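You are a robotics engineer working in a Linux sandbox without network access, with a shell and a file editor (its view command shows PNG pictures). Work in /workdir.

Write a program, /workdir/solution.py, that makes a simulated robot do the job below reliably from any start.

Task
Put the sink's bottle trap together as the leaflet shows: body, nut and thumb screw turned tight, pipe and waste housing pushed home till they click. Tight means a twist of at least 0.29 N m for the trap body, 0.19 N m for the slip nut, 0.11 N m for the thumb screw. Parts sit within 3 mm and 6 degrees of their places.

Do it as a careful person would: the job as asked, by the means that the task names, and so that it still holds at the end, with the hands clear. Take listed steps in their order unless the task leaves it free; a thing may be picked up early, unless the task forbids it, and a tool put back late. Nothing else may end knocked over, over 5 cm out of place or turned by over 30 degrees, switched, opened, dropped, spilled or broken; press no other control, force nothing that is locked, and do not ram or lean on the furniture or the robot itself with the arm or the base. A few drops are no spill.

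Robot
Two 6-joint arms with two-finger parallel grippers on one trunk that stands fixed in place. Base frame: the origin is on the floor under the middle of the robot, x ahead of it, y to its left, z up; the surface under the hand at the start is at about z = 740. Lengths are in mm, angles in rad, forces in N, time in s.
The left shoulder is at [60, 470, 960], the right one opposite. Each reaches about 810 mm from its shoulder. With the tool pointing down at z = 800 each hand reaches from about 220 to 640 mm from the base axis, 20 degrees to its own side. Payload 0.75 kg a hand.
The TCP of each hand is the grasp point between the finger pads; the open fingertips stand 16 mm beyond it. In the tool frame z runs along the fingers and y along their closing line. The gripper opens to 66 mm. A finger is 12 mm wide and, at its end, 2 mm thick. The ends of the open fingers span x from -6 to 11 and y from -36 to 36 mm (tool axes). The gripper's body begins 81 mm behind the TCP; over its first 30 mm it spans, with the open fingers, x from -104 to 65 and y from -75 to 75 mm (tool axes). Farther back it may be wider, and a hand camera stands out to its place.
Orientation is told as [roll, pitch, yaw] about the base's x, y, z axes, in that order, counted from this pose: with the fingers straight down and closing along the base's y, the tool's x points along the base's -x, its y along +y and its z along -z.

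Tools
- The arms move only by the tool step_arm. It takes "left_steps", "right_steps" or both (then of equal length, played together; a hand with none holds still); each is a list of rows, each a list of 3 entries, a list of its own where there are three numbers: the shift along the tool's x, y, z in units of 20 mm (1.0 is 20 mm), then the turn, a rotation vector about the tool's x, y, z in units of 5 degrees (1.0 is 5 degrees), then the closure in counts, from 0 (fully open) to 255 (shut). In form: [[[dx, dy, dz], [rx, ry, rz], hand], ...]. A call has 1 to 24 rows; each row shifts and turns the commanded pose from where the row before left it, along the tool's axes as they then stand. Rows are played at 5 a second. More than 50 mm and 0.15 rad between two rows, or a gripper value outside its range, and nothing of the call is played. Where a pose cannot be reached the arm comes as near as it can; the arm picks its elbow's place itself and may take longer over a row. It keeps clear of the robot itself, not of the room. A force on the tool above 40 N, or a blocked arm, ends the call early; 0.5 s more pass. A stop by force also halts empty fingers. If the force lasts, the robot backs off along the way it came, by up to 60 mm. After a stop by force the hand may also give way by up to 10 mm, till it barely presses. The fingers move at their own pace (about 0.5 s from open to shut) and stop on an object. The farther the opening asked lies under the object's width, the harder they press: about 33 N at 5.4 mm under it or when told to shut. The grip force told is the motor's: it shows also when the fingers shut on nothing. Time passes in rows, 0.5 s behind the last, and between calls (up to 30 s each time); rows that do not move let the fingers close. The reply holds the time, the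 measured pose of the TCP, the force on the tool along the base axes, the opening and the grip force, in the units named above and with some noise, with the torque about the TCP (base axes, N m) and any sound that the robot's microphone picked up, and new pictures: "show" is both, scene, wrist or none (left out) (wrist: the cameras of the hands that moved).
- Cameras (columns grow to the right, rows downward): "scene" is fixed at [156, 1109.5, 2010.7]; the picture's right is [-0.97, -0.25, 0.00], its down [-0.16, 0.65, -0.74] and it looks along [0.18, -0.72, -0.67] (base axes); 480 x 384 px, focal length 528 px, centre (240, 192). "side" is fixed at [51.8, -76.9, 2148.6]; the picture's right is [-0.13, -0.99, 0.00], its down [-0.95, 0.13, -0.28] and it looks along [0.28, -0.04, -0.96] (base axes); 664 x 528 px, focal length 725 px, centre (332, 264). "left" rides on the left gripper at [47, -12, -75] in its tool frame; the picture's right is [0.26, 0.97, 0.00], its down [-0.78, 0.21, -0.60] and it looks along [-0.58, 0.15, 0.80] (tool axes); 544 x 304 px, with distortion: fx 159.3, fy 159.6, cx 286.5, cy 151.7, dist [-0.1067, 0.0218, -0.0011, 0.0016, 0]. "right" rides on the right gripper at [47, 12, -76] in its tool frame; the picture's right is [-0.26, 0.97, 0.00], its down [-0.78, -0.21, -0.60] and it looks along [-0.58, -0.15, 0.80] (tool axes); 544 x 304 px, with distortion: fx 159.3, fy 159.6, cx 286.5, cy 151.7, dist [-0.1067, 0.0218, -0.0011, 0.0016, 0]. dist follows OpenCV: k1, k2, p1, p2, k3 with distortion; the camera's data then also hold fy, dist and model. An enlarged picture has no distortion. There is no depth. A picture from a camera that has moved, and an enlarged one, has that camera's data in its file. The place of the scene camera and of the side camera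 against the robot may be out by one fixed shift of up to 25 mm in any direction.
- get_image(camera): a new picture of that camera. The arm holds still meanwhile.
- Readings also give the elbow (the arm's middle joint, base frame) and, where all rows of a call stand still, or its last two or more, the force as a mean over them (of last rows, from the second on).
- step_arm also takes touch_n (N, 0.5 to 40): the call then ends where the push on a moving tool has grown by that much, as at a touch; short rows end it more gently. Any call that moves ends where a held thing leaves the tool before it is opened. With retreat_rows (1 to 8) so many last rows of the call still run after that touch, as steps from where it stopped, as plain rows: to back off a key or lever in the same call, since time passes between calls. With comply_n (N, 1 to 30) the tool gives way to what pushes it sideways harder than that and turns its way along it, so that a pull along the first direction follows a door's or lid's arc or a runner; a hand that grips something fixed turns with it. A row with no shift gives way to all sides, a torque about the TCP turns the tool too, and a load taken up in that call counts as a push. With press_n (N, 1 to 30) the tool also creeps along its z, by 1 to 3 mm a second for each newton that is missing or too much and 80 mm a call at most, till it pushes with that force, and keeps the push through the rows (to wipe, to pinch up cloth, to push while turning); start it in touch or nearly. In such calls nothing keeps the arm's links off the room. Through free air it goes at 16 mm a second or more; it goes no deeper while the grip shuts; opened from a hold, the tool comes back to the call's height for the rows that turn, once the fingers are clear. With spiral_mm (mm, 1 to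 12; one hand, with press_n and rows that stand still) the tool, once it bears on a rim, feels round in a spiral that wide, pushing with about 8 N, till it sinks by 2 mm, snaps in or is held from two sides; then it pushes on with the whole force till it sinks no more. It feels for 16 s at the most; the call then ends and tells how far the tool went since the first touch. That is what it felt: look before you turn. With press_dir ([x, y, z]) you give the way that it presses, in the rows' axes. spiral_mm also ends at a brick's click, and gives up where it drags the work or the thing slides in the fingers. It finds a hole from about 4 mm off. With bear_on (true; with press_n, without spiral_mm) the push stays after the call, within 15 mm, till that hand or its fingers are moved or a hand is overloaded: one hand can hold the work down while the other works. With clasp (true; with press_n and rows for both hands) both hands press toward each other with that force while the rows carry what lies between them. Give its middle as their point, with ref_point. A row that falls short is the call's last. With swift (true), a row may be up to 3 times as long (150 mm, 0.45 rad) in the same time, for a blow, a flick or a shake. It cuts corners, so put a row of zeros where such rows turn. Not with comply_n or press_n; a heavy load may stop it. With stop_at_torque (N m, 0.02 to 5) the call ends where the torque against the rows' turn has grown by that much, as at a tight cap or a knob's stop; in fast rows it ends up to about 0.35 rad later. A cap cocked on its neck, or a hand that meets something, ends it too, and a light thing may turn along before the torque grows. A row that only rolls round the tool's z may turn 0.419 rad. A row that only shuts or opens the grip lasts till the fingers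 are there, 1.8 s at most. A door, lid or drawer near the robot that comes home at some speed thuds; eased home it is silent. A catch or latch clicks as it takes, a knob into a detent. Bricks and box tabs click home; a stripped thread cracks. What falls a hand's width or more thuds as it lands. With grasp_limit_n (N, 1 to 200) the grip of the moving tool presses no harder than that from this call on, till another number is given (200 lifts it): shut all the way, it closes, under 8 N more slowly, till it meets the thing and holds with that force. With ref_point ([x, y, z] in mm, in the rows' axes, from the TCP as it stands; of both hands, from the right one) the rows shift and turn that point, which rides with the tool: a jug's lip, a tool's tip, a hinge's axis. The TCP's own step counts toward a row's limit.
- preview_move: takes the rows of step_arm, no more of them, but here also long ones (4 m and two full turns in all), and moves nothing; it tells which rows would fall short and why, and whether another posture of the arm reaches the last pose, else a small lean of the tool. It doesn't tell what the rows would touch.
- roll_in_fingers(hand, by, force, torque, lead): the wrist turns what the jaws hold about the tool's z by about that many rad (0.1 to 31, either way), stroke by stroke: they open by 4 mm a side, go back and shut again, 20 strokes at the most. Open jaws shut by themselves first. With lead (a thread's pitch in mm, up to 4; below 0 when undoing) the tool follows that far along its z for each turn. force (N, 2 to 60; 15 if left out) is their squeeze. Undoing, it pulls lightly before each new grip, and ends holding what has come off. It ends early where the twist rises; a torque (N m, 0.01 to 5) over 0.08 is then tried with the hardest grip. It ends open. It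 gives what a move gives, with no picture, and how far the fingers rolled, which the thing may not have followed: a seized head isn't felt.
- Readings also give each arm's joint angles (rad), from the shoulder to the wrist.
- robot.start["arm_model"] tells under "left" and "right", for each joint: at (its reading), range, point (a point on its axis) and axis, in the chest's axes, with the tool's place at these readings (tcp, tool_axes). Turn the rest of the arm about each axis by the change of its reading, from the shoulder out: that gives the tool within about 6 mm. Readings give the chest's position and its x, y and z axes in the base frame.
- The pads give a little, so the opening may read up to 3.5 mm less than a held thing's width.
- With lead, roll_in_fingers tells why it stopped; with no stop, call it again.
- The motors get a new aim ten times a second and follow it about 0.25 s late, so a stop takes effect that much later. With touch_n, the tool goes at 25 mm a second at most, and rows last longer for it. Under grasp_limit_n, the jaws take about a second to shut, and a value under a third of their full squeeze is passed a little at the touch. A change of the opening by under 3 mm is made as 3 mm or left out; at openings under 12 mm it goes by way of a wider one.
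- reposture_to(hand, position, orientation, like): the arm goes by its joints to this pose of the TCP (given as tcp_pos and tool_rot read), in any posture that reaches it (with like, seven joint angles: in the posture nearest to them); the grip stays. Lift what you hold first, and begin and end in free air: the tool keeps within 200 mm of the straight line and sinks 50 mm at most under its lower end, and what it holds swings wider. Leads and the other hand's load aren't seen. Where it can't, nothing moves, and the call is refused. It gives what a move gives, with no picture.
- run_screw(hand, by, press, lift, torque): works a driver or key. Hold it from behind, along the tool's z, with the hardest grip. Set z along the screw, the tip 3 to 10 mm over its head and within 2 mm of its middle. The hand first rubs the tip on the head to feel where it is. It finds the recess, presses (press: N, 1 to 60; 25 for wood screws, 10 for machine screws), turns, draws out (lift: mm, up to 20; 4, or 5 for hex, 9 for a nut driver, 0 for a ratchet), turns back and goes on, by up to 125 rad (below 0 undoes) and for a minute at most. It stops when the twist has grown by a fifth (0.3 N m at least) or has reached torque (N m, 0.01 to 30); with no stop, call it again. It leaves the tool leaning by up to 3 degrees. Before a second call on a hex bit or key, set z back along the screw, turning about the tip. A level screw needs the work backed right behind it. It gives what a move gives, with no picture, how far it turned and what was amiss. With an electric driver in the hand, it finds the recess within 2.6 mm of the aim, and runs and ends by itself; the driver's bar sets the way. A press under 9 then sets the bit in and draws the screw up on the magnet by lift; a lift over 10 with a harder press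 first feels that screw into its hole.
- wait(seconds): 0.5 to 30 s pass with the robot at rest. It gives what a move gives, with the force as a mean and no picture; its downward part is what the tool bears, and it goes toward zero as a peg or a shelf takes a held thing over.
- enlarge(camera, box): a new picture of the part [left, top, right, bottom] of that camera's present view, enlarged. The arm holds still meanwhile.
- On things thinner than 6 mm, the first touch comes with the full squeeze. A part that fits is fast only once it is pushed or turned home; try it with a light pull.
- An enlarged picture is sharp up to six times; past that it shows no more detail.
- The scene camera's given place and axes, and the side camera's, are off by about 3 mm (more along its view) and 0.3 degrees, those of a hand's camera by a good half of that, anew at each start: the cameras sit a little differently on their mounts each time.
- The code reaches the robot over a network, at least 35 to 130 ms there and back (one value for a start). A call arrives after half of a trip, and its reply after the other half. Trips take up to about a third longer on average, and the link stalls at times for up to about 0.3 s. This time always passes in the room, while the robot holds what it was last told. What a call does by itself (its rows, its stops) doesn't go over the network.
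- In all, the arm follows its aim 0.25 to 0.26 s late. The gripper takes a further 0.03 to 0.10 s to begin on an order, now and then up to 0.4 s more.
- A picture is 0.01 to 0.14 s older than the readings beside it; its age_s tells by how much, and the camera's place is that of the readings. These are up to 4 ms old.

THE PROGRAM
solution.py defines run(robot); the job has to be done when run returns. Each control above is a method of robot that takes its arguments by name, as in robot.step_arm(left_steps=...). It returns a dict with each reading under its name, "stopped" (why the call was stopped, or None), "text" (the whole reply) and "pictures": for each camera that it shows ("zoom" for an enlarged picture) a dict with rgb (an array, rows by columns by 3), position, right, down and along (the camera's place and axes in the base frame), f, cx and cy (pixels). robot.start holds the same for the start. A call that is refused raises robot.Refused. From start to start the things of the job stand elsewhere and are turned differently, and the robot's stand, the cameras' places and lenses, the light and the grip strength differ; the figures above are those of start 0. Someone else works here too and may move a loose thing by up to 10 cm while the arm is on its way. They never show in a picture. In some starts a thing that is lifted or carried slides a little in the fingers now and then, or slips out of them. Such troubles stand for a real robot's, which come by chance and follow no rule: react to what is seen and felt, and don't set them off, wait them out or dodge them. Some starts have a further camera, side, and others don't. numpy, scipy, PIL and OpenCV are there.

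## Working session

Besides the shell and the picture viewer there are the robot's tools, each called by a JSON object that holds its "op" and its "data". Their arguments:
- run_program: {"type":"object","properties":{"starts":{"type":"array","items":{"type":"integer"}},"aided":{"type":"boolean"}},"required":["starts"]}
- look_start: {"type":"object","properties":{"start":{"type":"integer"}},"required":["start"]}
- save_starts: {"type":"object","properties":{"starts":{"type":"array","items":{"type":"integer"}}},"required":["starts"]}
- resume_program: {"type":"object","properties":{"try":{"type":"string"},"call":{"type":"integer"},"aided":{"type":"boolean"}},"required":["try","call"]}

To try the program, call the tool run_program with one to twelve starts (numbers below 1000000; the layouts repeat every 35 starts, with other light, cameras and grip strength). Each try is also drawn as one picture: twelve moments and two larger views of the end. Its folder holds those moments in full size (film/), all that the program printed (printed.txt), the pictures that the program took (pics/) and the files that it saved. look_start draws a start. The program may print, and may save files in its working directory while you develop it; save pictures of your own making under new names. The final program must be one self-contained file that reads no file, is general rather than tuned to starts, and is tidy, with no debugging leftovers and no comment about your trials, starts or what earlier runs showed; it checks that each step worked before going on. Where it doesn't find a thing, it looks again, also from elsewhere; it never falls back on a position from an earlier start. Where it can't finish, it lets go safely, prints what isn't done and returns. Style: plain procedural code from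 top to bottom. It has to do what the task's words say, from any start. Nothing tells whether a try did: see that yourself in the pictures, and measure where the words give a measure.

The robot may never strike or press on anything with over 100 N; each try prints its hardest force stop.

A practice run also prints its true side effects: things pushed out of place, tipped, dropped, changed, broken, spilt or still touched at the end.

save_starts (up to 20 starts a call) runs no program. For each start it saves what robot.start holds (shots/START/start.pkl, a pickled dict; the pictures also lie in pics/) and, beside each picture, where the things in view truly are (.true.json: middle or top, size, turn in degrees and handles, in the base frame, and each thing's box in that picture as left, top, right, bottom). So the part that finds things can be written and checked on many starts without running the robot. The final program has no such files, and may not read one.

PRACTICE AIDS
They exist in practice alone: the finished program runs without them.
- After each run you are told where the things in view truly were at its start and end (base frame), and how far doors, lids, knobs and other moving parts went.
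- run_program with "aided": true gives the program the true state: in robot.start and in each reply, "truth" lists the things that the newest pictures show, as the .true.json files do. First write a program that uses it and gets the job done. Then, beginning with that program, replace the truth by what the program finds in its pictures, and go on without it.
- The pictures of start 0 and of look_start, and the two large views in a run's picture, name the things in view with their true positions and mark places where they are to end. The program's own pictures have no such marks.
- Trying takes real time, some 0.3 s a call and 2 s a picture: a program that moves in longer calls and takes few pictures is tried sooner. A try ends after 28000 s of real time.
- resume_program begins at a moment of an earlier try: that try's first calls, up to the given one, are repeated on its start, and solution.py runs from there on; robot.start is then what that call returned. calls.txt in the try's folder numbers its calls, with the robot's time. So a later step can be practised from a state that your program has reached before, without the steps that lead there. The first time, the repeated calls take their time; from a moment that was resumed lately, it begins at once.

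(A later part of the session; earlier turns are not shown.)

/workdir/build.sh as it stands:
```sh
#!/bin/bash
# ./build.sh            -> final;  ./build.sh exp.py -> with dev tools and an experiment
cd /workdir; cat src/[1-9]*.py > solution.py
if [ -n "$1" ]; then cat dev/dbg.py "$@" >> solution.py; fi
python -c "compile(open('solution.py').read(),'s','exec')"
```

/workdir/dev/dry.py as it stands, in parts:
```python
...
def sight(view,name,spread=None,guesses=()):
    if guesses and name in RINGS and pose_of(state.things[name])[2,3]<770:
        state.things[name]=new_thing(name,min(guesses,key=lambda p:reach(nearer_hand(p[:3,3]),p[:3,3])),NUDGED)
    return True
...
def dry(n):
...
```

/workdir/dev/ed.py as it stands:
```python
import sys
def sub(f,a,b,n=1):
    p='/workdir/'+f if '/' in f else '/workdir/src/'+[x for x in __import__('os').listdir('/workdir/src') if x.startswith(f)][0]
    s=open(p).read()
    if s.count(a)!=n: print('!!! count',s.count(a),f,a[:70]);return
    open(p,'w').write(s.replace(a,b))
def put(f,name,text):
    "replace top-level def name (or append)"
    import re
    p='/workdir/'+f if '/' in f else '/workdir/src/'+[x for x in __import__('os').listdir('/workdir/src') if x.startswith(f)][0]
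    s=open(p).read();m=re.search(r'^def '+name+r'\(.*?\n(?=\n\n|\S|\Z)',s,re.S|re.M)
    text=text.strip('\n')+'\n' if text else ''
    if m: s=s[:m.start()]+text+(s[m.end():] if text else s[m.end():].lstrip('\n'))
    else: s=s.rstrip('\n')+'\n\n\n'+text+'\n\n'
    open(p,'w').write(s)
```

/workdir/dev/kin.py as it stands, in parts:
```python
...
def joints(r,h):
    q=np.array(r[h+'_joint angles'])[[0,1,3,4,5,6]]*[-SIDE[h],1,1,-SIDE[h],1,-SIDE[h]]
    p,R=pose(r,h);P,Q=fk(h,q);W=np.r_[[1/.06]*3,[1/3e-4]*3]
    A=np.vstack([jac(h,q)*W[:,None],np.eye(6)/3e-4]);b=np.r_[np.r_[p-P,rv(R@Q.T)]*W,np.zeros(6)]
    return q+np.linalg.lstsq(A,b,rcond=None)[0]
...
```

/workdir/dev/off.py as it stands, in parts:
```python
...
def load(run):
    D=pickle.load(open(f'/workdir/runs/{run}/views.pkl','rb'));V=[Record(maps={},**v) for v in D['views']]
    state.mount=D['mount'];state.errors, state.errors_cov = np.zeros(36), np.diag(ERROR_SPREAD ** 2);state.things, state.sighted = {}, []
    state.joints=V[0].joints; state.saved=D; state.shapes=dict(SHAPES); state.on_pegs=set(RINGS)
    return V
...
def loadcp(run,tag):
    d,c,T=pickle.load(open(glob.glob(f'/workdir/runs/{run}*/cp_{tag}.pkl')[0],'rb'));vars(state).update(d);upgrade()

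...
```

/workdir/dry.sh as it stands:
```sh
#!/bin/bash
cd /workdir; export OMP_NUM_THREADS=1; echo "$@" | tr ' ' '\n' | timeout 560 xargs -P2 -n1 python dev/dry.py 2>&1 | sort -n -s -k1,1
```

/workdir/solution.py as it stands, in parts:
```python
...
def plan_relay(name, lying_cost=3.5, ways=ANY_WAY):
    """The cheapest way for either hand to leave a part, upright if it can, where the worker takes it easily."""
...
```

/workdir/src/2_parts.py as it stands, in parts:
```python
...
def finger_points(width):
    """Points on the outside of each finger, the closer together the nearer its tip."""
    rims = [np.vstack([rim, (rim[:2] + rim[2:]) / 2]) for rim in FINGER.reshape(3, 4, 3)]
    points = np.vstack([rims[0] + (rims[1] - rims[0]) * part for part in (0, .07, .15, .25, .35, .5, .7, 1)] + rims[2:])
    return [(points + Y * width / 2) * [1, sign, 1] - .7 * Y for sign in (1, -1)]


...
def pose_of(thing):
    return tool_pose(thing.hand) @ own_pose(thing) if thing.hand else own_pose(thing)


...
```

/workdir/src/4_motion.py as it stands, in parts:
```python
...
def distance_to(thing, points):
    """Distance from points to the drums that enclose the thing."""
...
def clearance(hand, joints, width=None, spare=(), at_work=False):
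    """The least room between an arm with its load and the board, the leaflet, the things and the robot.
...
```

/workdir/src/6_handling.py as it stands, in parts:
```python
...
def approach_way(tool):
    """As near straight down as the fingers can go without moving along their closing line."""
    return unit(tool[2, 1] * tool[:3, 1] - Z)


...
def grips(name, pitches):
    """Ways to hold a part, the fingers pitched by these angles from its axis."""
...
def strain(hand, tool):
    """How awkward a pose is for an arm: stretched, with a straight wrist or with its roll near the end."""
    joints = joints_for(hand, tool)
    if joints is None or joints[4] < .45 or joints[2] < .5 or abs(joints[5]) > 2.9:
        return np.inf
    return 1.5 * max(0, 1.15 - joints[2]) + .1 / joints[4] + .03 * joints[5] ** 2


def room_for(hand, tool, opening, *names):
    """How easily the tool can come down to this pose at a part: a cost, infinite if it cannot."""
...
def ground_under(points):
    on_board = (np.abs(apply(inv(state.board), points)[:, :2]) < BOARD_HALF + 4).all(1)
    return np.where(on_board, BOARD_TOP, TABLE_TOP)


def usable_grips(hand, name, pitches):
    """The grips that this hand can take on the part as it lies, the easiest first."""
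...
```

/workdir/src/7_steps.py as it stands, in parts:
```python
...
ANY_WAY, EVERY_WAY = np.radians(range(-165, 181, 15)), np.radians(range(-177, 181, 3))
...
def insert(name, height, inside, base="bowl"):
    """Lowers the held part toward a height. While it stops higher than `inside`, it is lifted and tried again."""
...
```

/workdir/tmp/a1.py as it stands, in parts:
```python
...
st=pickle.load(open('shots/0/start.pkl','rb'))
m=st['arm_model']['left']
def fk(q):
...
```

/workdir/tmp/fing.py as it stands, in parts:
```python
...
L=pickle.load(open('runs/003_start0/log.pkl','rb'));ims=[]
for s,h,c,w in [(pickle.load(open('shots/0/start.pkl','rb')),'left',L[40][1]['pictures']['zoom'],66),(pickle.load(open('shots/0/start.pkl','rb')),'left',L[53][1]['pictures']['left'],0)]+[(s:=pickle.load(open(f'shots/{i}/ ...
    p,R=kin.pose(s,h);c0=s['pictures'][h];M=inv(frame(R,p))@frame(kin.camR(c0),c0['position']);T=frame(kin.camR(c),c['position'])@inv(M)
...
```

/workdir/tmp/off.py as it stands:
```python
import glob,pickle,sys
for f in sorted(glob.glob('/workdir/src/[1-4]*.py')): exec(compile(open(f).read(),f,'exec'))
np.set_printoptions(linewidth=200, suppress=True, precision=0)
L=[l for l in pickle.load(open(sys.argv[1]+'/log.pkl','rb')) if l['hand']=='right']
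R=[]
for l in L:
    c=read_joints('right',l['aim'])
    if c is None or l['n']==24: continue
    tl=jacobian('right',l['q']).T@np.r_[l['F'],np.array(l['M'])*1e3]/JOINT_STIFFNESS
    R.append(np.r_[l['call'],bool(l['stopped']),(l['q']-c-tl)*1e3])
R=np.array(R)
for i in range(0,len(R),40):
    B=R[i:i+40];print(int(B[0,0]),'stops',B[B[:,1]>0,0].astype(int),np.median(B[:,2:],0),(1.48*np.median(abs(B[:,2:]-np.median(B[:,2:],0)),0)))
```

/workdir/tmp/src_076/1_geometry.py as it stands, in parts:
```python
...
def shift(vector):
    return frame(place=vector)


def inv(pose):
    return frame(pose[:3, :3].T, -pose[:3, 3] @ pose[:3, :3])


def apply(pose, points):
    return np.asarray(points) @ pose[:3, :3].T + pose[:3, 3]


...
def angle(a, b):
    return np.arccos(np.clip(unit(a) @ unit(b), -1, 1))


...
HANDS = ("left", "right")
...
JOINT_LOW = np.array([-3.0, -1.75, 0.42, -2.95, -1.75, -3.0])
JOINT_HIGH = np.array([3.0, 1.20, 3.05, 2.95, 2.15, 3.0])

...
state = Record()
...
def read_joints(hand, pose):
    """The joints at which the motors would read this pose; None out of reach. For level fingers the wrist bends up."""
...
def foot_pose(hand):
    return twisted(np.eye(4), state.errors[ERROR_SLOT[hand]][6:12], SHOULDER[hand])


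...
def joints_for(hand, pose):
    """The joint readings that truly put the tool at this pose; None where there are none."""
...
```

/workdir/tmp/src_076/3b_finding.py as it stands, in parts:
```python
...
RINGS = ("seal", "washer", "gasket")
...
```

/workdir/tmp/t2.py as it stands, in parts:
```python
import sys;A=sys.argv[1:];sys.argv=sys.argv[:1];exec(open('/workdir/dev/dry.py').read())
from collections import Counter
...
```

```bash
cd /workdir && cat > tmp/p15.py <<'E'
import sys;sys.path.insert(0,'dev')
from off import *
import collections
loadcp('076_start15','nut');t=time.time()
th=state.things['pipe'];print(np.round(pose_of(th),2),state.leaflet_x,state.leaflet_y,np.round(state.board[:3,3]))
for hand in HANDS:
    why=collections.Counter();best=[]
    for g in grips('pipe',EVERY_WAY):
        tool=pose_of(th)@g.pose
        j=joints_for(hand,tool)
        if j is None: why['nojoints']+=1;continue
        if strain(hand,tool)==np.inf: why['strain']+=1;continue
        fingers = apply(tool, np.vstack(finger_points(g.width + 2) + finger_points(g.opening)))
        lift = max(0, (ground_under(fingers) - fingers[:, 2]).max() + 1.5)
        if not lift<1.5+g.bite/3: why['lift']+=1;continue
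        if not distance_to(th,fingers+lift*Z).min()>0: why['dist']+=1;continue
        path=[shift(-h*approach_way(tool))@tool for h in (0,20,42)]
        if max(strain(hand,p) for p in path)==np.inf: why['hover']+=1;best.append((g.rank,np.round(j,2),round(angle(tool[:3,2],-Z),2)));continue
        r=room_for(hand,tool,g.opening,'pipe')
        why['room' if r==np.inf else 'ok']+=1
    print(hand,why,best[:5], len(usable_grips(hand,'pipe',EVERY_WAY)))
E
timeout 500 python tmp/p15.py
```

```text
[[  0.03   0.69   0.73 609.73]
 [ -0.03   0.73  -0.69   6.92]
 [ -1.    -0.     0.04 768.91]
 [  0.     0.     0.     1.  ]] 688.8358868893758 -88.66903628562295 [499.  -9. 752.]
left Counter({'nojoints': 1190, 'strain': 22}) [] 0
right Counter({'nojoints': 1212}) [] 0
```

```bash
cd /workdir && cat > tmp/p15.py <<'E'
import sys;sys.path.insert(0,'dev')
from off import *
np.set_printoptions(precision=2,suppress=True,linewidth=200)
loadcp('076_start15','nut');t=time.time()
th=state.things['pipe'];print(state.errors[:6])
hand='left'
for g in grips('pipe',EVERY_WAY):
    tool=pose_of(th)@g.pose
    j=read_joints(hand,inv(foot_pose(hand))@tool)
    if j is None or abs(tool[2,1])>.1 or g.rank!=2: continue
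    j=j-state.errors[:6]
    js=[read_joints(hand,inv(foot_pose(hand))@shift(-h*approach_way(tool))@tool) for h in (20,42)]
    print(g.rank,round(np.degrees(angle(tool[:3,2],-Z))),j,[ (q-state.errors[:6])[[2,4]] for q in js if q is not None], round(clearance(hand,j,g.opening,['pipe','arm'],True),1))
E
timeout 500 python tmp/p15.py; grep -n "pipe" runs/076_start15/o.txt | head -20 | cut -c1-200; python - <<'E'
import json,glob,numpy as np
for n in range(20):
    d={}
    for f in glob.glob(f'/workdir/shots/{n}/pics/*.true.json'):
        for t in json.load(open(f))['things']:
            c=np.array(t.get('centre',[0,0,0]))
            if 'tilt' in t: d[t['name']]=(min(np.hypot(c[0]-60,c[1]-470),np.hypot(c[0]-60,c[1]+470)),t['tilt'])
    print(n,[(k[-6:],int(v[0]),int(v[1])) for k,v in d.items() if v[0]>600 and 'leaf' not in k and 'board' not in k])
E
```

```text
[ 0.01 -0.    0.   -0.01  0.03 -0.  ]
2 62 [-0.69  1.13  1.05 -2.65  0.11 -0.43] [array([1.07, 0.09]), array([1.09, 0.06])] -32.0
2 59 [-0.69  1.12  1.02 -2.09  0.04 -0.99] [array([1.04, 0.03]), array([1.06, 0.03])] -24.7
2 56 [-0.69  1.12  0.98 -0.8   0.05 -2.29] [array([1.  , 0.07]), array([1.02, 0.1 ])] -17.3
2 53 [-0.7   1.13  0.94 -0.34  0.13 -2.75] [array([0.96, 0.15]), array([0.97, 0.18])] -9.9
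2 50 [-0.7   1.14  0.89 -0.2   0.22 -2.89] [array([0.9 , 0.24]), array([0.91, 0.28])] -2.5
2 47 [-0.7   1.15  0.82 -0.13  0.32 -2.96] [array([0.84, 0.34]), array([0.84, 0.38])] 4.9
2 44 [-0.7   1.18  0.74 -0.09  0.42 -3.  ] [array([0.76, 0.45]), array([0.76, 0.48])] 12.3
2 41 [-0.7   1.21  0.64 -0.06  0.54 -3.02] [array([0.66, 0.57]), array([0.66, 0.6 ])] 19.6
2 38 [-0.7   1.27  0.5  -0.05  0.67 -3.04] [array([0.52, 0.7 ]), array([0.52, 0.74])] 26.8
2 38 [-0.7   1.28  0.47 -0.05  0.69  0.1 ] [array([0.48, 0.72]), array([0.48, 0.76])] 40
2 41 [-0.7   1.22  0.62 -0.06  0.55  0.12] [array([0.63, 0.58]), array([0.63, 0.62])] 37.7
2 44 [-0.7   1.18  0.73 -0.09  0.43  0.14] [array([0.74, 0.46]), array([0.74, 0.5 ])] 32.7
2 47 [-0.7   1.16  0.81 -0.13  0.33  0.18] [array([0.82, 0.35]), array([0.83, 0.39])] 27.6
2 50 [-0.69  1.14  0.87 -0.19  0.23  0.25] [array([0.89, 0.25]), array([0.9 , 0.29])] 22.4
2 53 [-0.69  1.13  0.93 -0.33  0.14  0.39] [array([0.95, 0.16]), array([0.96, 0.19])] 17.2
2 56 [-0.69  1.12  0.98 -0.75  0.06  0.81] [array([1.  , 0.08]), array([1.01, 0.1 ])] 11.9
2 59 [-0.69  1.12  1.01 -1.99  0.04  2.05] [array([1.04, 0.03]), array([1.05, 0.04])] 6.5
2 62 [-0.69  1.12  1.04 -2.62  0.1   2.67] [array([1.07, 0.08]), array([1.09, 0.06])] 1.2
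23:#73 r sight ok s0.77 h1.00 x0 pipe at [608.7   7.7 768.7] tilt 88.3
24:#73 identify [637. -28. 767.] {'pipe'}
290:#1279 TROUBLE the pipe cannot be taken push_home>put_on>fetch>prepare
291:   T bowl [372.0, -150.0, 773.0] yaw -3.0 tilt 0 z [752.0, 795.0] pipe [632.0, -24.0, 770.0] yaw 49.0 tilt 87 z [741.0, 799.0]
293:#1282 TROUBLE the pipe cannot be taken push_home>put_on>fetch>prepare
294:   T bowl [372.0, -150.0, 773.0] yaw -3.0 tilt 0 z [752.0, 795.0] pipe [632.0, -24.0, 770.0] yaw 49.0 tilt 87 z [741.0, 799.0]
296:#1285 TROUBLE the pipe cannot be taken push_home>put_on>fetch>prepare
297:   T bowl [372.0, -150.0, 773.0] yaw -3.0 tilt 0 z [752.0, 795.0] pipe [632.0, -24.0, 770.0] yaw 49.0 tilt 87 z [741.0, 799.0]
299:#1288 TROUBLE the pipe cannot be taken push_home>put_on>fetch>prepare
300:   T bowl [372.0, -150.0, 773.0] yaw -3.0 tilt 0 z [752.0, 795.0] pipe [632.0, -24.0, 770.0] yaw 49.0 tilt 87 z [741.0, 799.0]
302:#1291 TROUBLE the pipe cannot be taken push_home>put_on>fetch>prepare
303:   T bowl [372.0, -150.0, 773.0] yaw -3.0 tilt 0 z [752.0, 795.0] pipe [632.0, -24.0, 770.0] yaw 49.0 tilt 87 z [741.0, 799.0]
305:#1294 TROUBLE the pipe cannot be taken push_home>put_on>fetch>prepare
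306:   T bowl [372.0, -150.0, 773.0] yaw -3.0 tilt 0 z [752.0, 795.0] pipe [632.0, -24.0, 770.0] yaw 49.0 tilt 87 z [741.0, 799.0]
0 [('p body', 653, 91)]
1 []
2 []
3 [('p body', 607, 91), ('t pipe', 650, 87)]
4 [('p body', 656, 91)]
5 [('p body', 600, 91), ('t pipe', 624, 90)]
6 []
7 [('p body', 620, 91), ('t pipe', 647, 87)]
8 [('t pipe', 643, 87)]
9 [('t pipe', 642, 87)]
10 [('t pipe', 687, 90), ('ousing', 611, 0)]
11 [('p body', 611, 91)]
12 [('p body', 729, 91), ('t pipe', 608, 87)]
13 [('p body', 701, 91)]
14 [('t pipe', 650, 87)]
15 [('p bowl', 645, 0), ('p body', 667, 91), ('t pipe', 735, 87), (' screw', 636, 90)]
16 [('p body', 664, 91), ('t pipe', 668, 84), ('ousing', 626, 0)]
17 []
18 [('l seal', 606, 0), ('p body', 737, 91), ('t pipe', 624, 87)]
19 [('t pipe', 699, 87)]
```

```bash
cd /workdir && python - <<'E'
import pickle,sys
s=pickle.load(open('shots/0/start.pkl','rb'))
m=s['arm_model']['left']
print([(j['range']) for j in m['joints']] if 'joints' in m else m)
sys.path.insert(0,'dev')
from ed import *
sub('6','''joints[4] < .45 or joints[2] < .5 or abs(joints[5]) > 2.9:
        return np.inf
    return 1.5 * max(0, 1.15 - joints[2]) + .1 / joints[4] + .03 * joints[5] ** 2''','''joints[4] < .3 or joints[2] < .5 or abs(joints[5]) > 2.9:
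        return np.inf
    return 1.5 * max(0, 1.15 - joints[2]) + .1 / joints[4] + 15 * max(0, .45 - joints[4]) + .03 * joints[5] ** 2''')
sub('1','JOINT_HIGH = np.array([3.0, 1.20,','JOINT_HIGH = np.array([3.0, 1.22,')
E
./dry.sh 0 1 2 3 4 5 6 7 8 9 | cut -c1-260
```

```text
{'at': [0.97424, 0.6072, 0.0, 0.96901, 0.0014, 1.58965, 0.96813], 'range': [[-3.05433, 3.05433], [-1.81514, 1.22173], [0.0, 0.0], [0.03491, 3.10669], [-3.05433, 3.05433], [-1.8326, 2.19911], [-3.05433, 3.05433]], 'point': [[60.0, 470.0, -48.1], [60.0, 470.0, 0.0], [60.0, 470.0, 0.0], [183.7, 287.9, 212.4], [296.0, 122.5, 211.3], [352.2, 39.7, 210.8], [350.6, 41.8, 106.0]], 'axis': [[0.0, 0.0, -1.0], [0.8273, 0.5618, 0.0], [0.0, 0.0, 0.0], [0.8273, 0.5618, 0.0], [-0.5618, 0.8273, 0.0054], [0.8273, 0.5618, -0.0015], [0.0149, -0.0193, 0.9997]], 'slides': [False, False, False, False, False, False, False], 'tcp': [349.3, 43.6, 11.1], 'tool_axes': [[-0.9999, 0.0051, 0.0142], [0.0054, 0.9998, 0.0192], [-0.0141, 0.0193, -0.9997]]}
0  bowR0> @[ 337. -131.] r437/662 c0.0 seaR11 TROUBLE the bowl is not where it was lay_in>seat_of 6s
1  gasR11> bowR15> @[ 405. -181.] r450/737 c0.5 seaL11> seaR0 TROUBLE the bowl is not where it was lay_in>seat_of 16s
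2  bowR15> @[331. -92.] r465/623 c0.9 seaL11> seaR0 TROUBLE the bowl is not where it was lay_in>seat_of 11s
3  bowR0> @[ 320. -102.] r451/628 c0.3 seaL11> seaR0 TROUBLE the bowl is not where it was lay_in>seat_of 12s
4  bowR0> @[ 322. -114.] r442/641 c0.1 seaR11 TROUBLE the bowl is not where it was lay_in>seat_of 6s
5  bowR0> @[322. -94.] r458/622 c0.6 seaL11> seaR0 TROUBLE the bowl is not where it was lay_in>seat_of 11s
6  gasR11> bowR0> @[ 405. -166.] r460/723 c0.4 seaL11> seaR0 TROUBLE the bowl is not where it was lay_in>seat_of 16s
7  gasR11> bowR15> @[ 319. -194.] r379/713 c0.1 seaL11> seaR0 TROUBLE the bowl is not where it was lay_in>seat_of 14s
8  gasR11> bowR15> @[314. -86.] r461/611 c0.8 seaL11> seaR0 TROUBLE the bowl is not where it was lay_in>seat_of 14s
9  gasR11> bowR30> @[313. -89.] r458/614 c0.4 seaL11> seaR0 TROUBLE the bowl is not where it was lay_in>seat_of 14s
```

```bash
cd /workdir && ./dry.sh 10 11 12 13 14 15 16 17 18 19 | cut -c1-300
```

```text
10  strR0> scrR0_ bowL15> bowR0> @[ 368. -175.] r426/715 c0.0 seaL11> seaR0 TROUBLE the bowl is not where it was lay_in>seat_of 25s
11  bowR0> @[ 324. -116.] r441/643 c0.1 seaR11 TROUBLE the bowl is not where it was lay_in>seat_of 6s
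12  bowR0> @[ 369. -163.] r436/704 c0.0 seaR11 TROUBLE the bowl is not where it was lay_in>seat_of 4s
13  bowR0> @[ 323. -100.] r454/628 c0.2 seaR11 TROUBLE the bowl is not where it was lay_in>seat_of 6s
14  gasR11> bowR30> @[ 323. -109.] r447/636 c0.1 seaL11> seaR0 TROUBLE the bowl is not where it was lay_in>seat_of 14s
15  gasR11> bowR30> @[ 378. -149.] r452/696 c0.3 seaL11> seaR0 TROUBLE the bowl is not where it was lay_in>seat_of 12s
16  bowR30> @[ 342. -210.] r383/736 c0.9 seaL11> seaR0 TROUBLE the bowl is not where it was lay_in>seat_of 10s
17  bowR0> @[ 329. -117.] r444/646 c0.1 seaR11 TROUBLE the bowl is not where it was lay_in>seat_of 6s
18  bowR15> @[ 378. -149.] r452/695 c0.2 seaR11 TROUBLE the bowl is not where it was lay_in>seat_of 5s
19  strR0> bowR45(1.6)> @[ 321. -203.] r374/721 c0.1 seaL11> seaR0 TROUBLE the bowl is not where it was lay_in>seat_of 13s
```

```bash
cd /workdir && sed -i 's/JOINT_HIGH = np.array(\[3.0, 1.22,/JOINT_HIGH = np.array([3.0, 1.20,/' src/1_geometry.py && python - <<'E'
s=open('/workdir/dev/dry.py').read()
s=s.replace("    if guesses and name in RINGS","    if name=='bowl': state.things[name].sightings=[1]\n    if guesses and name in RINGS")
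open('/workdir/dev/dry.py','w').write(s)
E
./dry.sh 0 1 2 3 4 5 6 7 8 9 | cut -c1-260
```

```text
0  bowR0> @[ 337. -131.] r437/662 c0.0 seaR11 bodL31> bodR0 [h14+50 1.2] wasL0> wasR0 nutL15> nutR0 [h72+0 1.6] pipR22 houR0 gasR11 strR0 scrR35 scrR0 [h149+0 1.4] OK 30s
1  gasR11> bowR15> @[ 405. -181.] r450/737 c0.5 seaL11> seaR0 bodR34(1.7)> bodR0 [h14+50 1.0] wasL0> wasR0 nutL15> nutR0 [h72+0 1.4] pipR18_ pipR22 houR0 gasR0 strR0 scrR25 scrR0 [h149+0 1.4] OK 55s
2  bowR15> @[331. -92.] r465/623 c0.9 seaL11> seaR0 bodR14_ bodR31> bodR0 [h14+50 1.2] wasL0> wasR0 nutL15> nutR0 [h72+0 1.6] pipR19_ pipR32 houR0 gasR11 strR0 scrR29 scrR0 [h149+0 1.4] OK 47s
3  bowR0> @[ 320. -102.] r451/628 c0.3 seaL11> seaR0 bodL31> bodR0 [h14+50 1.2] wasL0> wasR0 nutL0> nutR0 [h72+0 1.6] pipR23(1.8)_ pipR32 houR0 gasR10 strR0 scrR35 scrR0 [h149+0 1.4] OK 40s
4  bowR0> @[ 322. -114.] r442/641 c0.1 seaR11 bodR34> bodR0 [h14+50 1.2] wasL0> wasR0 nutL0> nutR0 [h72+0 1.6] pipR22 houR0 gasR10 strR39 scrR35 scrR0 [h149+0 1.4] OK 28s
5  bowR0> @[322. -94.] r458/622 c0.6 seaL11> seaR0 bodL14_ bodR31> bodR0 [h14+50 1.2] wasL0> wasR0 nutL0> nutR0 [h72+0 1.6] pipR25 houR0 gasR10 strR0 scrR35 scrR0 [h149+0 1.4] OK 44s
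6  gasR11> bowR0> @[ 405. -166.] r460/723 c0.4 seaL11> seaR0 bodL34> bodR0 [h14+50 1.0] wasL0> wasR0 nutL0> nutR0 [h72+0 1.4] pipR26(1.6) houR0 gasR0 strR0 scrR35(2.3) scrR0 [h149+0 1.4] OK 39s
7  gasR11> bowR15> @[ 319. -194.] r379/713 c0.1 seaL11> seaR0 bodL14_ bodR31> bodR0 [h14+50 1.3] wasL0> wasR0 nutL0> nutR0 [h72+0 1.7] pipR32 houR0 gasR0 strR0 scrR35 scrR0 [h149+0 1.4] OK 44s
8  gasR11> bowR15> @[314. -86.] r461/611 c0.8 seaL11> seaR0 bodL31> bodR0 [h14+50 1.2] wasL0> wasR0 nutL0> nutR0 [h72+0 1.6] pipR32 houR0 gasR0 strR0 scrR35 scrR0 [h149+0 1.4] OK 34s
9  gasR11> bowR30> @[313. -89.] r458/614 c0.4 seaL11> seaR0 bodL1_ bodR31> bodR0 [h14+50 1.2] wasL0> wasR0 nutL0> nutR0 [h72+0 1.6] pipR23(1.6)_ pipR22 houR0 gasR0 strR0 scrR0_ scrR35 scrR0 [h149+0 1.4] OK 59s
```

```bash
cd /workdir && ./dry.sh 10 11 12 13 14 15 16 17 18 19 | cut -c1-330
```

```text
10  strR0> scrR0_ bowL15> bowR0> @[ 368. -175.] r426/715 c0.0 seaL11> seaR0 bodL1_ bodR31> bodR0 [h14+50 1.1] wasL0> wasR0 nutL15> nutR0 [h72+0 1.6] pipL45> pipR0 houR15> houR0 gasR11 strR0 scrR35 scrR0 [h149+0 1.4] OK 58s
11  bowR0> @[ 324. -116.] r441/643 c0.1 seaR11 bodL31> bodR0 [h14+50 1.2] wasL0> wasR0 nutL0> nutR0 [h72+0 1.6] pipR4_ pipR32 houR0 gasR10 strR0 scrR0_ scrR35 scrR0 [h149+0 1.4] OK 40s
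12  bowR0> @[ 369. -163.] r436/704 c0.0 seaR11 bodL46(2.2)> bodR0 [h14+50 1.1] wasL0> wasR0 nutL15> nutR0 [h72+0 1.5] pipR32 houR0 gasR11 strR0 scrR35 scrR0 [h149+0 1.4] OK 27s
13  bowR0> @[ 323. -100.] r454/628 c0.2 seaR11 bodR29_ bodR31> bodR0 [h14+50 1.2] wasL0> wasR0 nutL0> nutR0 [h72+0 1.6] pipR18_ pipR32 houR0 gasR10 strR0 scrR35 scrR0 [h149+0 1.4] OK 49s
14  gasR11> bowR30> @[ 323. -109.] r447/636 c0.1 seaL11> seaR0 bodL31> bodR0 [h14+50 1.2] wasL0> wasR0 nutL0> nutR0 [h72+0 1.6] pipR32 houR0 gasR0 strR0 scrR29 scrR0 [h149+0 1.4] OK 34s
15  gasR11> bowR30> @[ 378. -149.] r452/696 c0.3 seaL11> seaR0 bodL20(2.0)_ bodR31> bodR0 [h14+50 1.0] wasL0> wasR0 nutL15> nutR0 [h72+0 1.5] pipL42(2.0)> pipR0 houR0 gasR0 strR0 scrR35 scrR0 [h149+0 1.4] OK 46s
16  bowR30> @[ 342. -210.] r383/736 c0.9 seaL11> seaR0 bodR46> bodR0 [h14+50 1.1] wasL0> wasR0 nutL15> nutR0 [h72+0 1.6] pipL21(1.6)_ pipR32 houR30> houR0 gasR10 strR0 scrR47(1.8) scrR0 [h149+0 1.4] OK 42s
17  bowR0> @[ 329. -117.] r444/646 c0.1 seaR11 bodL61(1.8)> bodR0 [h14+50 1.4] wasL0> wasR0 nutL0> nutR0 [h72+0 1.9] pipR32 houR0 gasR9 strR0 scrR35 scrR0 [h149+0 1.4] OK 32s
18  bowR15> @[ 378. -149.] r452/695 c0.2 seaR11 bodL48(2.1)> bodR0 [h14+50 1.0] wasL0> wasR0 nutL15> nutR0 [h72+0 1.5] pipR33_ pipR32 houR0 gasR11 strR0 scrR35 scrR0 [h149+0 1.4] OK 31s
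19  strR0> bowR45(1.6)> @[ 321. -203.] r374/721 c0.1 seaL11> seaR0 bodL31> bodR0 [h14+50 1.2] wasL0> wasR0 nutL15> nutR0 [h72+0 1.7] pipR36(2.1)_ pipR22 houR0 gasR11 strR0 scrR35 scrR0 [h149+0 1.4] OK 39s
```

```bash
cd /workdir && cat > tmp/p15.py <<'E'
import sys;sys.path.insert(0,'dev')
from off import *
loadcp('076_start15','nut');t=time.time()
r=plan_relay('pipe');print(r.cost,getattr(r,'hand',0),time.time()-t)
E
timeout 300 python tmp/p15.py; cat dev/full.py; ./build.sh dev/full.py && python -c "import ast;ast.parse(open('solution.py').read())" && cp -r src tmp/src_077; df -h /workdir | tail -1
```

```text
6.91459853295108 left 4.160801887512207

/dev/vda        252G  5.0G   77G   7% /
```

{"op": "run_program", "data": {"starts": [5,7,8,10,12,13,15,16,18,19,2,11], "aided": true}}

```text
start 5: the program ran to its end; ended at 168 s after 127 calls; force stops 0; side effects: none; picture: runs/077_start5/film.png
truly, at the start (base frame, mm): trap bowl middle [432.0, -97.0, 773.0], turned 31.0 degrees; bowl seal middle [390.0, 67.0, 763.0], turned -89.0 degrees; pipe washer middle [388.0, 157.0, 765.0], turned -89.0 degrees; waste gasket middle [394.0, -193.0, 764.0], turned -89.0 degrees; waste strainer middle [498.0, -315.0, 758.0], turned 6.0 degrees; trap body middle [544.0, 114.0, 777.0], turned -104.0 degrees; slip nut middle [428.0, 293.0, 761.0], turned 155.0 degrees; inlet pipe middle [607.0, -169.0, 768.0], turned 100.0 degrees; waste housing middle [345.0, -380.0, 771.0], turned -132.0 degrees; thumb screw middle [318.0, -284.0, 764.0], turned 37.0 degrees; trap board middle [452.0, -62.0, 754.0], turned -89.0 degrees
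truly, at the end (base frame, mm): trap bowl middle [432.0, -97.0, 773.0], turned 31.0 degrees; bowl seal middle [390.0, 67.0, 763.0], turned -89.0 degrees; pipe washer middle [388.0, 157.0, 765.0], turned -89.0 degrees; waste gasket middle [394.0, -193.0, 764.0], turned -89.0 degrees; waste strainer middle [498.0, -315.0, 758.0], turned 6.0 degrees; trap body middle [544.0, 114.0, 777.0], turned -104.0 degrees; slip nut middle [428.0, 293.0, 761.0], turned 155.0 degrees; inlet pipe middle [607.0, -169.0, 768.0], turned 100.0 degrees; waste housing middle [345.0, -380.0, 771.0], turned -132.0 degrees; thumb screw middle [318.0, -284.0, 764.0], turned 37.0 degrees
At the bowl: 'bowl'.
At the bowl: 'left'.
At the bowl: 'left'.
At the bowl: 'left'.
At the bowl: 'left'.
At the bowl: 'left'.
At the bowl: 'left'.
Gave up, as 'left'. Not fitted: seal, body, washer, nut, pipe, housing, gasket, strainer, screw

start 7: the program ran to its end; ended at 167 s after 127 calls; force stops 0; side effects: none; picture: runs/077_start7/film.png
truly, at the start (base frame, mm): trap bowl middle [405.0, -5.0, 773.0], turned 68.0 degrees; bowl seal middle [395.0, 115.0, 763.0], turned -91.0 degrees; pipe washer middle [396.0, 205.0, 765.0], turned -91.0 degrees; waste gasket middle [390.0, -145.0, 764.0], turned -91.0 degrees; waste strainer middle [388.0, -425.0, 746.0], turned -2.0 degrees; trap body middle [568.0, 114.0, 777.0], turned -161.0 degrees; slip nut middle [550.0, 334.0, 761.0], turned 143.0 degrees; inlet pipe middle [572.0, -74.0, 770.0], turned 126.0 degrees; waste housing middle [537.0, -267.0, 771.0], turned -96.0 degrees; thumb screw middle [515.0, -341.0, 764.0], turned -128.0 degrees; trap board middle [452.0, -16.0, 754.0], turned -91.0 degrees
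truly, at the end (base frame, mm): trap bowl middle [405.0, -5.0, 773.0], turned 68.0 degrees; bowl seal middle [395.0, 115.0, 763.0], turned -91.0 degrees; pipe washer middle [396.0, 205.0, 765.0], turned -91.0 degrees; waste gasket middle [390.0, -145.0, 764.0], turned -91.0 degrees; waste strainer middle [388.0, -425.0, 746.0], turned -2.0 degrees; trap body middle [568.0, 114.0, 777.0], turned -161.0 degrees; slip nut middle [550.0, 334.0, 761.0], turned 143.0 degrees; inlet pipe middle [572.0, -74.0, 770.0], turned 126.0 degrees; waste housing middle [537.0, -267.0, 771.0], turned -96.0 degrees; thumb screw middle [515.0, -341.0, 764.0], turned -128.0 degrees
At the bowl: 'bowl'.
At the bowl: 'left'.
At the bowl: 'left'.
At the bowl: 'left'.
At the bowl: 'left'.
At the bowl: 'left'.
At the bowl: 'left'.
Gave up, as 'left'. Not fitted: seal, body, washer, nut, pipe, housing, gasket, strainer, screw

start 8: the program ran to its end; ended at 169 s after 127 calls; force stops 0; side effects: none; picture: runs/077_start8/film.png
truly, at the start (base frame, mm): trap bowl middle [434.0, -14.0, 773.0], turned -167.0 degrees; bowl seal middle [385.0, 164.0, 763.0], turned -90.0 degrees; pipe washer middle [385.0, 254.0, 765.0], turned -90.0 degrees; waste gasket middle [384.0, -96.0, 764.0], turned -90.0 degrees; waste strainer middle [518.0, -277.0, 758.0], turned 25.0 degrees; trap body middle [558.0, 146.0, 777.0], turned 110.0 degrees; slip nut middle [392.0, 343.0, 761.0], turned -164.0 degrees; inlet pipe middle [581.0, -93.0, 770.0], turned 97.0 degrees; waste housing middle [334.0, -281.0, 771.0], turned 172.0 degrees; thumb screw middle [331.0, -204.0, 764.0], turned -61.0 degrees; trap board middle [444.0, 34.0, 754.0], turned -90.0 degrees
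truly, at the end (base frame, mm): trap bowl middle [434.0, -14.0, 773.0], turned -167.0 degrees; bowl seal middle [385.0, 164.0, 763.0], turned -90.0 degrees; pipe washer middle [385.0, 254.0, 765.0], turned -90.0 degrees; waste gasket middle [384.0, -96.0, 764.0], turned -90.0 degrees; waste strainer middle [518.0, -277.0, 758.0], turned 25.0 degrees; trap body middle [558.0, 146.0, 777.0], turned 110.0 degrees; slip nut middle [392.0, 343.0, 761.0], turned -164.0 degrees; inlet pipe middle [581.0, -93.0, 770.0], turned 97.0 degrees; waste housing middle [334.0, -281.0, 771.0], turned 172.0 degrees; thumb screw middle [331.0, -204.0, 764.0], turned -61.0 degrees
At the bowl: 'bowl'.
At the bowl: 'left'.
At the bowl: 'left'.
At the bowl: 'left'.
At the bowl: 'left'.
At the bowl: 'left'.
At the bowl: 'left'.
Gave up, as 'left'. Not fitted: seal, body, washer, nut, pipe, housing, gasket, strainer, screw

start 10: the program ran to its end; ended at 164 s after 127 calls; force stops 0; side effects: none; picture: runs/077_start10/film.png
truly, at the start (base frame, mm): trap bowl middle [440.0, 90.0, 773.0], turned 165.0 degrees; bowl seal middle [438.0, 210.0, 763.0], turned -90.0 degrees; pipe washer middle [438.0, 300.0, 765.0], turned -90.0 degrees; waste gasket middle [438.0, -50.0, 764.0], turned -90.0 degrees; waste strainer middle [347.0, -169.0, 758.0], turned 175.0 degrees; trap body middle [625.0, 280.0, 777.0], turned -136.0 degrees; slip nut middle [512.0, 313.0, 761.0], turned 95.0 degrees; inlet pipe middle [659.0, 133.0, 768.0], turned 92.0 degrees; waste housing middle [601.0, -185.0, 771.0], turned 6.0 degrees; thumb screw middle [410.0, -194.0, 764.0], turned -145.0 degrees; trap board middle [498.0, 80.0, 754.0], turned -90.0 degrees
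truly, at the end (base frame, mm): trap bowl middle [440.0, 90.0, 773.0], turned 165.0 degrees; bowl seal middle [438.0, 210.0, 763.0], turned -90.0 degrees; pipe washer middle [438.0, 300.0, 765.0], turned -90.0 degrees; waste gasket middle [438.0, -50.0, 764.0], turned -90.0 degrees; waste strainer middle [347.0, -169.0, 758.0], turned 175.0 degrees; trap body middle [625.0, 280.0, 777.0], turned -136.0 degrees; slip nut middle [512.0, 313.0, 761.0], turned 95.0 degrees; inlet pipe middle [659.0, 133.0, 768.0], turned 92.0 degrees; waste housing middle [601.0, -185.0, 771.0], turned 6.0 degrees; thumb screw middle [410.0, -194.0, 764.0], turned -145.0 degrees
At the bowl: 'bowl'.
At the bowl: 'left'.
At the bowl: 'left'.
At the bowl: 'left'.
At the bowl: 'left'.
At the bowl: 'left'.
At the bowl: 'left'.
Gave up, as 'left'. Not fitted: seal, body, washer, nut, pipe, housing, gasket, strainer, screw

start 12: the program ran to its end; ended at 168 s after 127 calls; force stops 0; side effects: none; picture: runs/077_start12/film.png
truly, at the start (base frame, mm): trap bowl middle [436.0, -169.0, 773.0], turned -139.0 degrees; bowl seal middle [436.0, -31.0, 763.0], turned -89.0 degrees; pipe washer middle [433.0, 59.0, 765.0], turned -89.0 degrees; waste gasket middle [442.0, -291.0, 764.0], turned -89.0 degrees; waste strainer middle [407.0, -398.0, 758.0], turned -33.0 degrees; trap body middle [637.0, -23.0, 777.0], turned 57.0 degrees; slip nut middle [482.0, 206.0, 761.0], turned 128.0 degrees; inlet pipe middle [601.0, -192.0, 770.0], turned 154.0 degrees; waste housing middle [556.0, -420.0, 771.0], turned -162.0 degrees; thumb screw middle [536.0, -506.0, 764.0], turned -162.0 degrees; trap board middle [499.0, -160.0, 754.0], turned -89.0 degrees
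truly, at the end (base frame, mm): trap bowl middle [436.0, -169.0, 773.0], turned -139.0 degrees; bowl seal middle [436.0, -31.0, 763.0], turned -89.0 degrees; pipe washer middle [433.0, 59.0, 765.0], turned -89.0 degrees; waste gasket middle [442.0, -291.0, 764.0], turned -89.0 degrees; waste strainer middle [407.0, -398.0, 758.0], turned -33.0 degrees; trap body middle [637.0, -23.0, 777.0], turned 57.0 degrees; slip nut middle [482.0, 206.0, 761.0], turned 128.0 degrees; inlet pipe middle [601.0, -192.0, 770.0], turned 154.0 degrees; waste housing middle [556.0, -420.0, 771.0], turned -162.0 degrees; thumb screw middle [536.0, -506.0, 764.0], turned -162.0 degrees
At the bowl: 'bowl'.
At the bowl: 'left'.
At the bowl: 'left'.
At the bowl: 'left'.
At the bowl: 'left'.
At the bowl: 'left'.
At the bowl: 'left'.
Gave up, as 'left'. Not fitted: seal, body, washer, nut, pipe, housing, gasket, strainer, screw

start 13: the program ran to its end; ended at 166 s after 127 calls; force stops 0; side effects: none; picture: runs/077_start13/film.png
truly, at the start (base frame, mm): trap bowl middle [407.0, -100.0, 773.0], turned 28.0 degrees; bowl seal middle [382.0, 45.0, 763.0], turned -90.0 degrees; pipe washer middle [382.0, 135.0, 765.0], turned -90.0 degrees; waste gasket middle [383.0, -215.0, 764.0], turned -90.0 degrees; waste strainer middle [564.0, -320.0, 758.0], turned -15.0 degrees; trap body middle [585.0, -4.0, 777.0], turned -50.0 degrees; slip nut middle [447.0, 261.0, 761.0], turned 117.0 degrees; inlet pipe middle [601.0, -225.0, 770.0], turned -2.0 degrees; waste housing middle [291.0, -317.0, 771.0], turned 153.0 degrees; thumb screw middle [543.0, -393.0, 764.0], turned 44.0 degrees; trap board middle [443.0, -85.0, 754.0], turned -90.0 degrees
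truly, at the end (base frame, mm): trap bowl middle [407.0, -100.0, 773.0], turned 28.0 degrees; bowl seal middle [382.0, 45.0, 763.0], turned -90.0 degrees; pipe washer middle [382.0, 135.0, 765.0], turned -90.0 degrees; waste gasket middle [383.0, -215.0, 764.0], turned -90.0 degrees; waste strainer middle [564.0, -320.0, 758.0], turned -15.0 degrees; trap body middle [585.0, -4.0, 777.0], turned -50.0 degrees; slip nut middle [447.0, 261.0, 761.0], turned 117.0 degrees; inlet pipe middle [601.0, -225.0, 770.0], turned -2.0 degrees; waste housing middle [291.0, -317.0, 771.0], turned 153.0 degrees; thumb screw middle [543.0, -393.0, 764.0], turned 44.0 degrees
At the bowl: 'bowl'.
At the bowl: 'left'.
At the bowl: 'left'.
At the bowl: 'left'.
At the bowl: 'left'.
At the bowl: 'left'.
At the bowl: 'left'.
Gave up, as 'left'. Not fitted: seal, body, washer, nut, pipe, housing, gasket, strainer, screw

start 15: the program ran to its end; ended at 165 s after 127 calls; force stops 0; side effects: none; picture: runs/077_start15/film.png
truly, at the start (base frame, mm): trap bowl middle [507.0, 5.0, 773.0], turned 63.0 degrees; bowl seal middle [438.0, 118.0, 763.0], turned -88.0 degrees; pipe washer middle [435.0, 208.0, 765.0], turned -88.0 degrees; waste gasket middle [448.0, -142.0, 764.0], turned -88.0 degrees; waste strainer middle [585.0, -324.0, 758.0], turned -8.0 degrees; trap body middle [633.0, 128.0, 777.0], turned 169.0 degrees; slip nut middle [452.0, 306.0, 761.0], turned 79.0 degrees; inlet pipe middle [644.0, -23.0, 770.0], turned 51.0 degrees; waste housing middle [357.0, -272.0, 771.0], turned 97.0 degrees; thumb screw middle [655.0, -243.0, 764.0], turned 128.0 degrees; trap board middle [503.0, -10.0, 754.0], turned -88.0 degrees
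truly, at the end (base frame, mm): trap bowl middle [507.0, 5.0, 773.0], turned 63.0 degrees; bowl seal middle [438.0, 118.0, 763.0], turned -88.0 degrees; pipe washer middle [435.0, 208.0, 765.0], turned -88.0 degrees; waste gasket middle [448.0, -142.0, 764.0], turned -88.0 degrees; waste strainer middle [585.0, -324.0, 758.0], turned -8.0 degrees; trap body middle [633.0, 128.0, 777.0], turned 169.0 degrees; slip nut middle [452.0, 306.0, 761.0], turned 79.0 degrees; inlet pipe middle [644.0, -23.0, 770.0], turned 51.0 degrees; waste housing middle [357.0, -272.0, 771.0], turned 97.0 degrees; thumb screw middle [655.0, -243.0, 764.0], turned 128.0 degrees
At the bowl: 'bowl'.
At the bowl: 'left'.
At the bowl: 'left'.
At the bowl: 'left'.
At the bowl: 'left'.
At the bowl: 'left'.
At the bowl: 'left'.
Gave up, as 'left'. Not fitted: seal, body, washer, nut, pipe, housing, gasket, strainer, screw

start 16: the program ran to its end; ended at 170 s after 127 calls; force stops 0; side effects: none; picture: runs/077_start16/film.png
truly, at the start (base frame, mm): trap bowl middle [449.0, 37.0, 773.0], turned 116.0 degrees; bowl seal middle [404.0, 146.0, 763.0], turned -89.0 degrees; pipe washer middle [403.0, 236.0, 765.0], turned -89.0 degrees; waste gasket middle [410.0, -114.0, 764.0], turned -89.0 degrees; waste strainer middle [540.0, -288.0, 758.0], turned -101.0 degrees; trap body middle [541.0, 12.0, 777.0], turned 110.0 degrees; slip nut middle [468.0, 326.0, 761.0], turned 43.0 degrees; inlet pipe middle [628.0, 118.0, 768.0], turned -96.0 degrees; waste housing middle [629.0, -208.0, 771.0], turned -54.0 degrees; thumb screw middle [453.0, -354.0, 764.0], turned 99.0 degrees; trap board middle [467.0, 17.0, 754.0], turned -89.0 degrees
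truly, at the end (base frame, mm): trap bowl middle [449.0, 37.0, 773.0], turned 116.0 degrees; bowl seal middle [404.0, 146.0, 763.0], turned -89.0 degrees; pipe washer middle [403.0, 236.0, 765.0], turned -89.0 degrees; waste gasket middle [410.0, -114.0, 764.0], turned -89.0 degrees; waste strainer middle [540.0, -288.0, 758.0], turned -101.0 degrees; trap body middle [541.0, 12.0, 777.0], turned 110.0 degrees; slip nut middle [468.0, 326.0, 761.0], turned 43.0 degrees; inlet pipe middle [628.0, 118.0, 768.0], turned -96.0 degrees; waste housing middle [629.0, -208.0, 771.0], turned -54.0 degrees; thumb screw middle [453.0, -354.0, 764.0], turned 99.0 degrees
At the bowl: 'bowl'.
At the bowl: 'left'.
At the bowl: 'left'.
At the bowl: 'left'.
At the bowl: 'left'.
At the bowl: 'left'.
At the bowl: 'left'.
Gave up, as 'left'. Not fitted: seal, body, washer, nut, pipe, housing, gasket, strainer, screw

start 18: the program ran to its end; ended at 165 s after 127 calls; force stops 0; side effects: none; picture: runs/077_start18/film.png
truly, at the start (base frame, mm): trap bowl middle [505.0, -96.0, 773.0], turned -54.0 degrees; bowl seal middle [448.0, -4.0, 763.0], turned -90.0 degrees; pipe washer middle [449.0, 86.0, 765.0], turned -90.0 degrees; waste gasket middle [447.0, -264.0, 764.0], turned -90.0 degrees; waste strainer middle [378.0, -382.0, 758.0], turned -154.0 degrees; trap body middle [632.0, -5.0, 777.0], turned 46.0 degrees; slip nut middle [448.0, 177.0, 761.0], turned -51.0 degrees; inlet pipe middle [582.0, -128.0, 770.0], turned -105.0 degrees; waste housing middle [473.0, -356.0, 771.0], turned -161.0 degrees; thumb screw middle [509.0, -516.0, 764.0], turned -151.0 degrees; trap board middle [507.0, -135.0, 754.0], turned -90.0 degrees
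truly, at the end (base frame, mm): trap bowl middle [505.0, -96.0, 773.0], turned -54.0 degrees; bowl seal middle [448.0, -4.0, 763.0], turned -90.0 degrees; pipe washer middle [449.0, 86.0, 765.0], turned -90.0 degrees; waste gasket middle [447.0, -264.0, 764.0], turned -90.0 degrees; waste strainer middle [378.0, -382.0, 758.0], turned -154.0 degrees; trap body middle [632.0, -5.0, 777.0], turned 46.0 degrees; slip nut middle [448.0, 177.0, 761.0], turned -51.0 degrees; inlet pipe middle [582.0, -128.0, 770.0], turned -105.0 degrees; waste housing middle [473.0, -356.0, 771.0], turned -161.0 degrees; thumb screw middle [509.0, -516.0, 764.0], turned -151.0 degrees
At the bowl: 'bowl'.
At the bowl: 'left'.
At the bowl: 'left'.
At the bowl: 'left'.
At the bowl: 'left'.
At the bowl: 'left'.
At the bowl: 'left'.
Gave up, as 'left'. Not fitted: seal, body, washer, nut, pipe, housing, gasket, strainer, screw

start 19: the program ran to its end; ended at 165 s after 127 calls; force stops 0; side effects: none; picture: runs/077_start19/film.png
truly, at the start (base frame, mm): trap bowl middle [497.0, 88.0, 773.0], turned -102.0 degrees; bowl seal middle [390.0, 181.0, 763.0], turned -91.0 degrees; pipe washer middle [392.0, 271.0, 765.0], turned -91.0 degrees; waste gasket middle [384.0, -79.0, 764.0], turned -91.0 degrees; waste strainer middle [351.0, -209.0, 758.0], turned -81.0 degrees; trap body middle [567.0, 189.0, 777.0], turned -8.0 degrees; slip nut middle [307.0, 287.0, 761.0], turned -80.0 degrees; inlet pipe middle [591.0, -15.0, 770.0], turned -11.0 degrees; waste housing middle [557.0, -241.0, 771.0], turned -94.0 degrees; thumb screw middle [489.0, -262.0, 764.0], turned 159.0 degrees; trap board middle [447.0, 50.0, 754.0], turned -91.0 degrees
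truly, at the end (base frame, mm): trap bowl middle [497.0, 88.0, 773.0], turned -102.0 degrees; bowl seal middle [390.0, 181.0, 763.0], turned -91.0 degrees; pipe washer middle [392.0, 271.0, 765.0], turned -91.0 degrees; waste gasket middle [384.0, -79.0, 764.0], turned -91.0 degrees; waste strainer middle [351.0, -209.0, 758.0], turned -81.0 degrees; trap body middle [567.0, 189.0, 777.0], turned -8.0 degrees; slip nut middle [307.0, 287.0, 761.0], turned -80.0 degrees; inlet pipe middle [591.0, -15.0, 770.0], turned -11.0 degrees; waste housing middle [557.0, -241.0, 771.0], turned -94.0 degrees; thumb screw middle [489.0, -262.0, 764.0], turned 159.0 degrees
At the bowl: 'bowl'.
At the bowl: 'left'.
At the bowl: 'left'.
At the bowl: 'left'.
At the bowl: 'left'.
At the bowl: 'left'.
At the bowl: 'left'.
Gave up, as 'left'. Not fitted: seal, body, washer, nut, pipe, housing, gasket, strainer, screw

start 2: the program ran to its end; ended at 170 s after 127 calls; force stops 0; side effects: none; picture: runs/077_start2/film.png
truly, at the start (base frame, mm): trap bowl middle [432.0, -35.0, 773.0], turned 178.0 degrees; bowl seal middle [401.0, 68.0, 763.0], turned -90.0 degrees; pipe washer middle [402.0, 158.0, 765.0], turned -90.0 degrees; waste gasket middle [400.0, -192.0, 764.0], turned -90.0 degrees; waste strainer middle [406.0, -438.0, 758.0], turned -145.0 degrees; trap body middle [520.0, -118.0, 777.0], turned -107.0 degrees; slip nut middle [588.0, 216.0, 761.0], turned 115.0 degrees; inlet pipe middle [609.0, -261.0, 769.0], turned -84.0 degrees; waste housing middle [352.0, -348.0, 771.0], turned -160.0 degrees; thumb screw middle [491.0, -402.0, 764.0], turned 10.0 degrees; trap board middle [461.0, -62.0, 754.0], turned -90.0 degrees
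truly, at the end (base frame, mm): trap bowl middle [432.0, -35.0, 773.0], turned 178.0 degrees; bowl seal middle [401.0, 68.0, 763.0], turned -90.0 degrees; pipe washer middle [402.0, 158.0, 765.0], turned -90.0 degrees; waste gasket middle [400.0, -192.0, 764.0], turned -90.0 degrees; waste strainer middle [406.0, -438.0, 758.0], turned -145.0 degrees; trap body middle [520.0, -118.0, 777.0], turned -107.0 degrees; slip nut middle [588.0, 216.0, 761.0], turned 115.0 degrees; inlet pipe middle [609.0, -261.0, 769.0], turned -84.0 degrees; waste housing middle [352.0, -348.0, 771.0], turned -160.0 degrees; thumb screw middle [491.0, -402.0, 764.0], turned 10.0 degrees
At the bowl: 'bowl'.
At the bowl: 'left'.
At the bowl: 'left'.
At the bowl: 'left'.
At the bowl: 'left'.
At the bowl: 'left'.
At the bowl: 'left'.
Gave up, as 'left'. Not fitted: seal, body, washer, nut, pipe, housing, gasket, strainer, screw

start 11: the program ran to its end; ended at 166 s after 127 calls; force stops 0; side effects: none; picture: runs/077_start11/film.png
truly, at the start (base frame, mm): trap bowl middle [406.0, -98.0, 773.0], turned -54.0 degrees; bowl seal middle [381.0, 30.0, 763.0], turned -89.0 degrees; pipe washer middle [379.0, 120.0, 765.0], turned -89.0 degrees; waste gasket middle [386.0, -230.0, 764.0], turned -89.0 degrees; waste strainer middle [512.0, -476.0, 758.0], turned 137.0 degrees; trap body middle [542.0, 94.0, 777.0], turned 70.0 degrees; slip nut middle [451.0, 233.0, 761.0], turned 110.0 degrees; inlet pipe middle [595.0, -273.0, 769.0], turned -81.0 degrees; waste housing middle [570.0, -351.0, 771.0], turned 81.0 degrees; thumb screw middle [393.0, -399.0, 764.0], turned 99.0 degrees; trap board middle [443.0, -99.0, 754.0], turned -89.0 degrees
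truly, at the end (base frame, mm): trap bowl middle [406.0, -98.0, 773.0], turned -54.0 degrees; bowl seal middle [381.0, 30.0, 763.0], turned -89.0 degrees; pipe washer middle [379.0, 120.0, 765.0], turned -89.0 degrees; waste gasket middle [386.0, -230.0, 764.0], turned -89.0 degrees; waste strainer middle [512.0, -476.0, 758.0], turned 137.0 degrees; trap body middle [542.0, 94.0, 777.0], turned 70.0 degrees; slip nut middle [451.0, 233.0, 761.0], turned 110.0 degrees; inlet pipe middle [595.0, -273.0, 769.0], turned -81.0 degrees; waste housing middle [570.0, -351.0, 771.0], turned 81.0 degrees; thumb screw middle [393.0, -399.0, 764.0], turned 99.0 degrees
At the bowl: 'bowl'.
At the bowl: 'left'.
At the bowl: 'left'.
At the bowl: 'left'.
At the bowl: 'left'.
At the bowl: 'left'.
At the bowl: 'left'.
Gave up, as 'left'. Not fitted: seal, body, washer, nut, pipe, housing, gasket, strainer, screw
```

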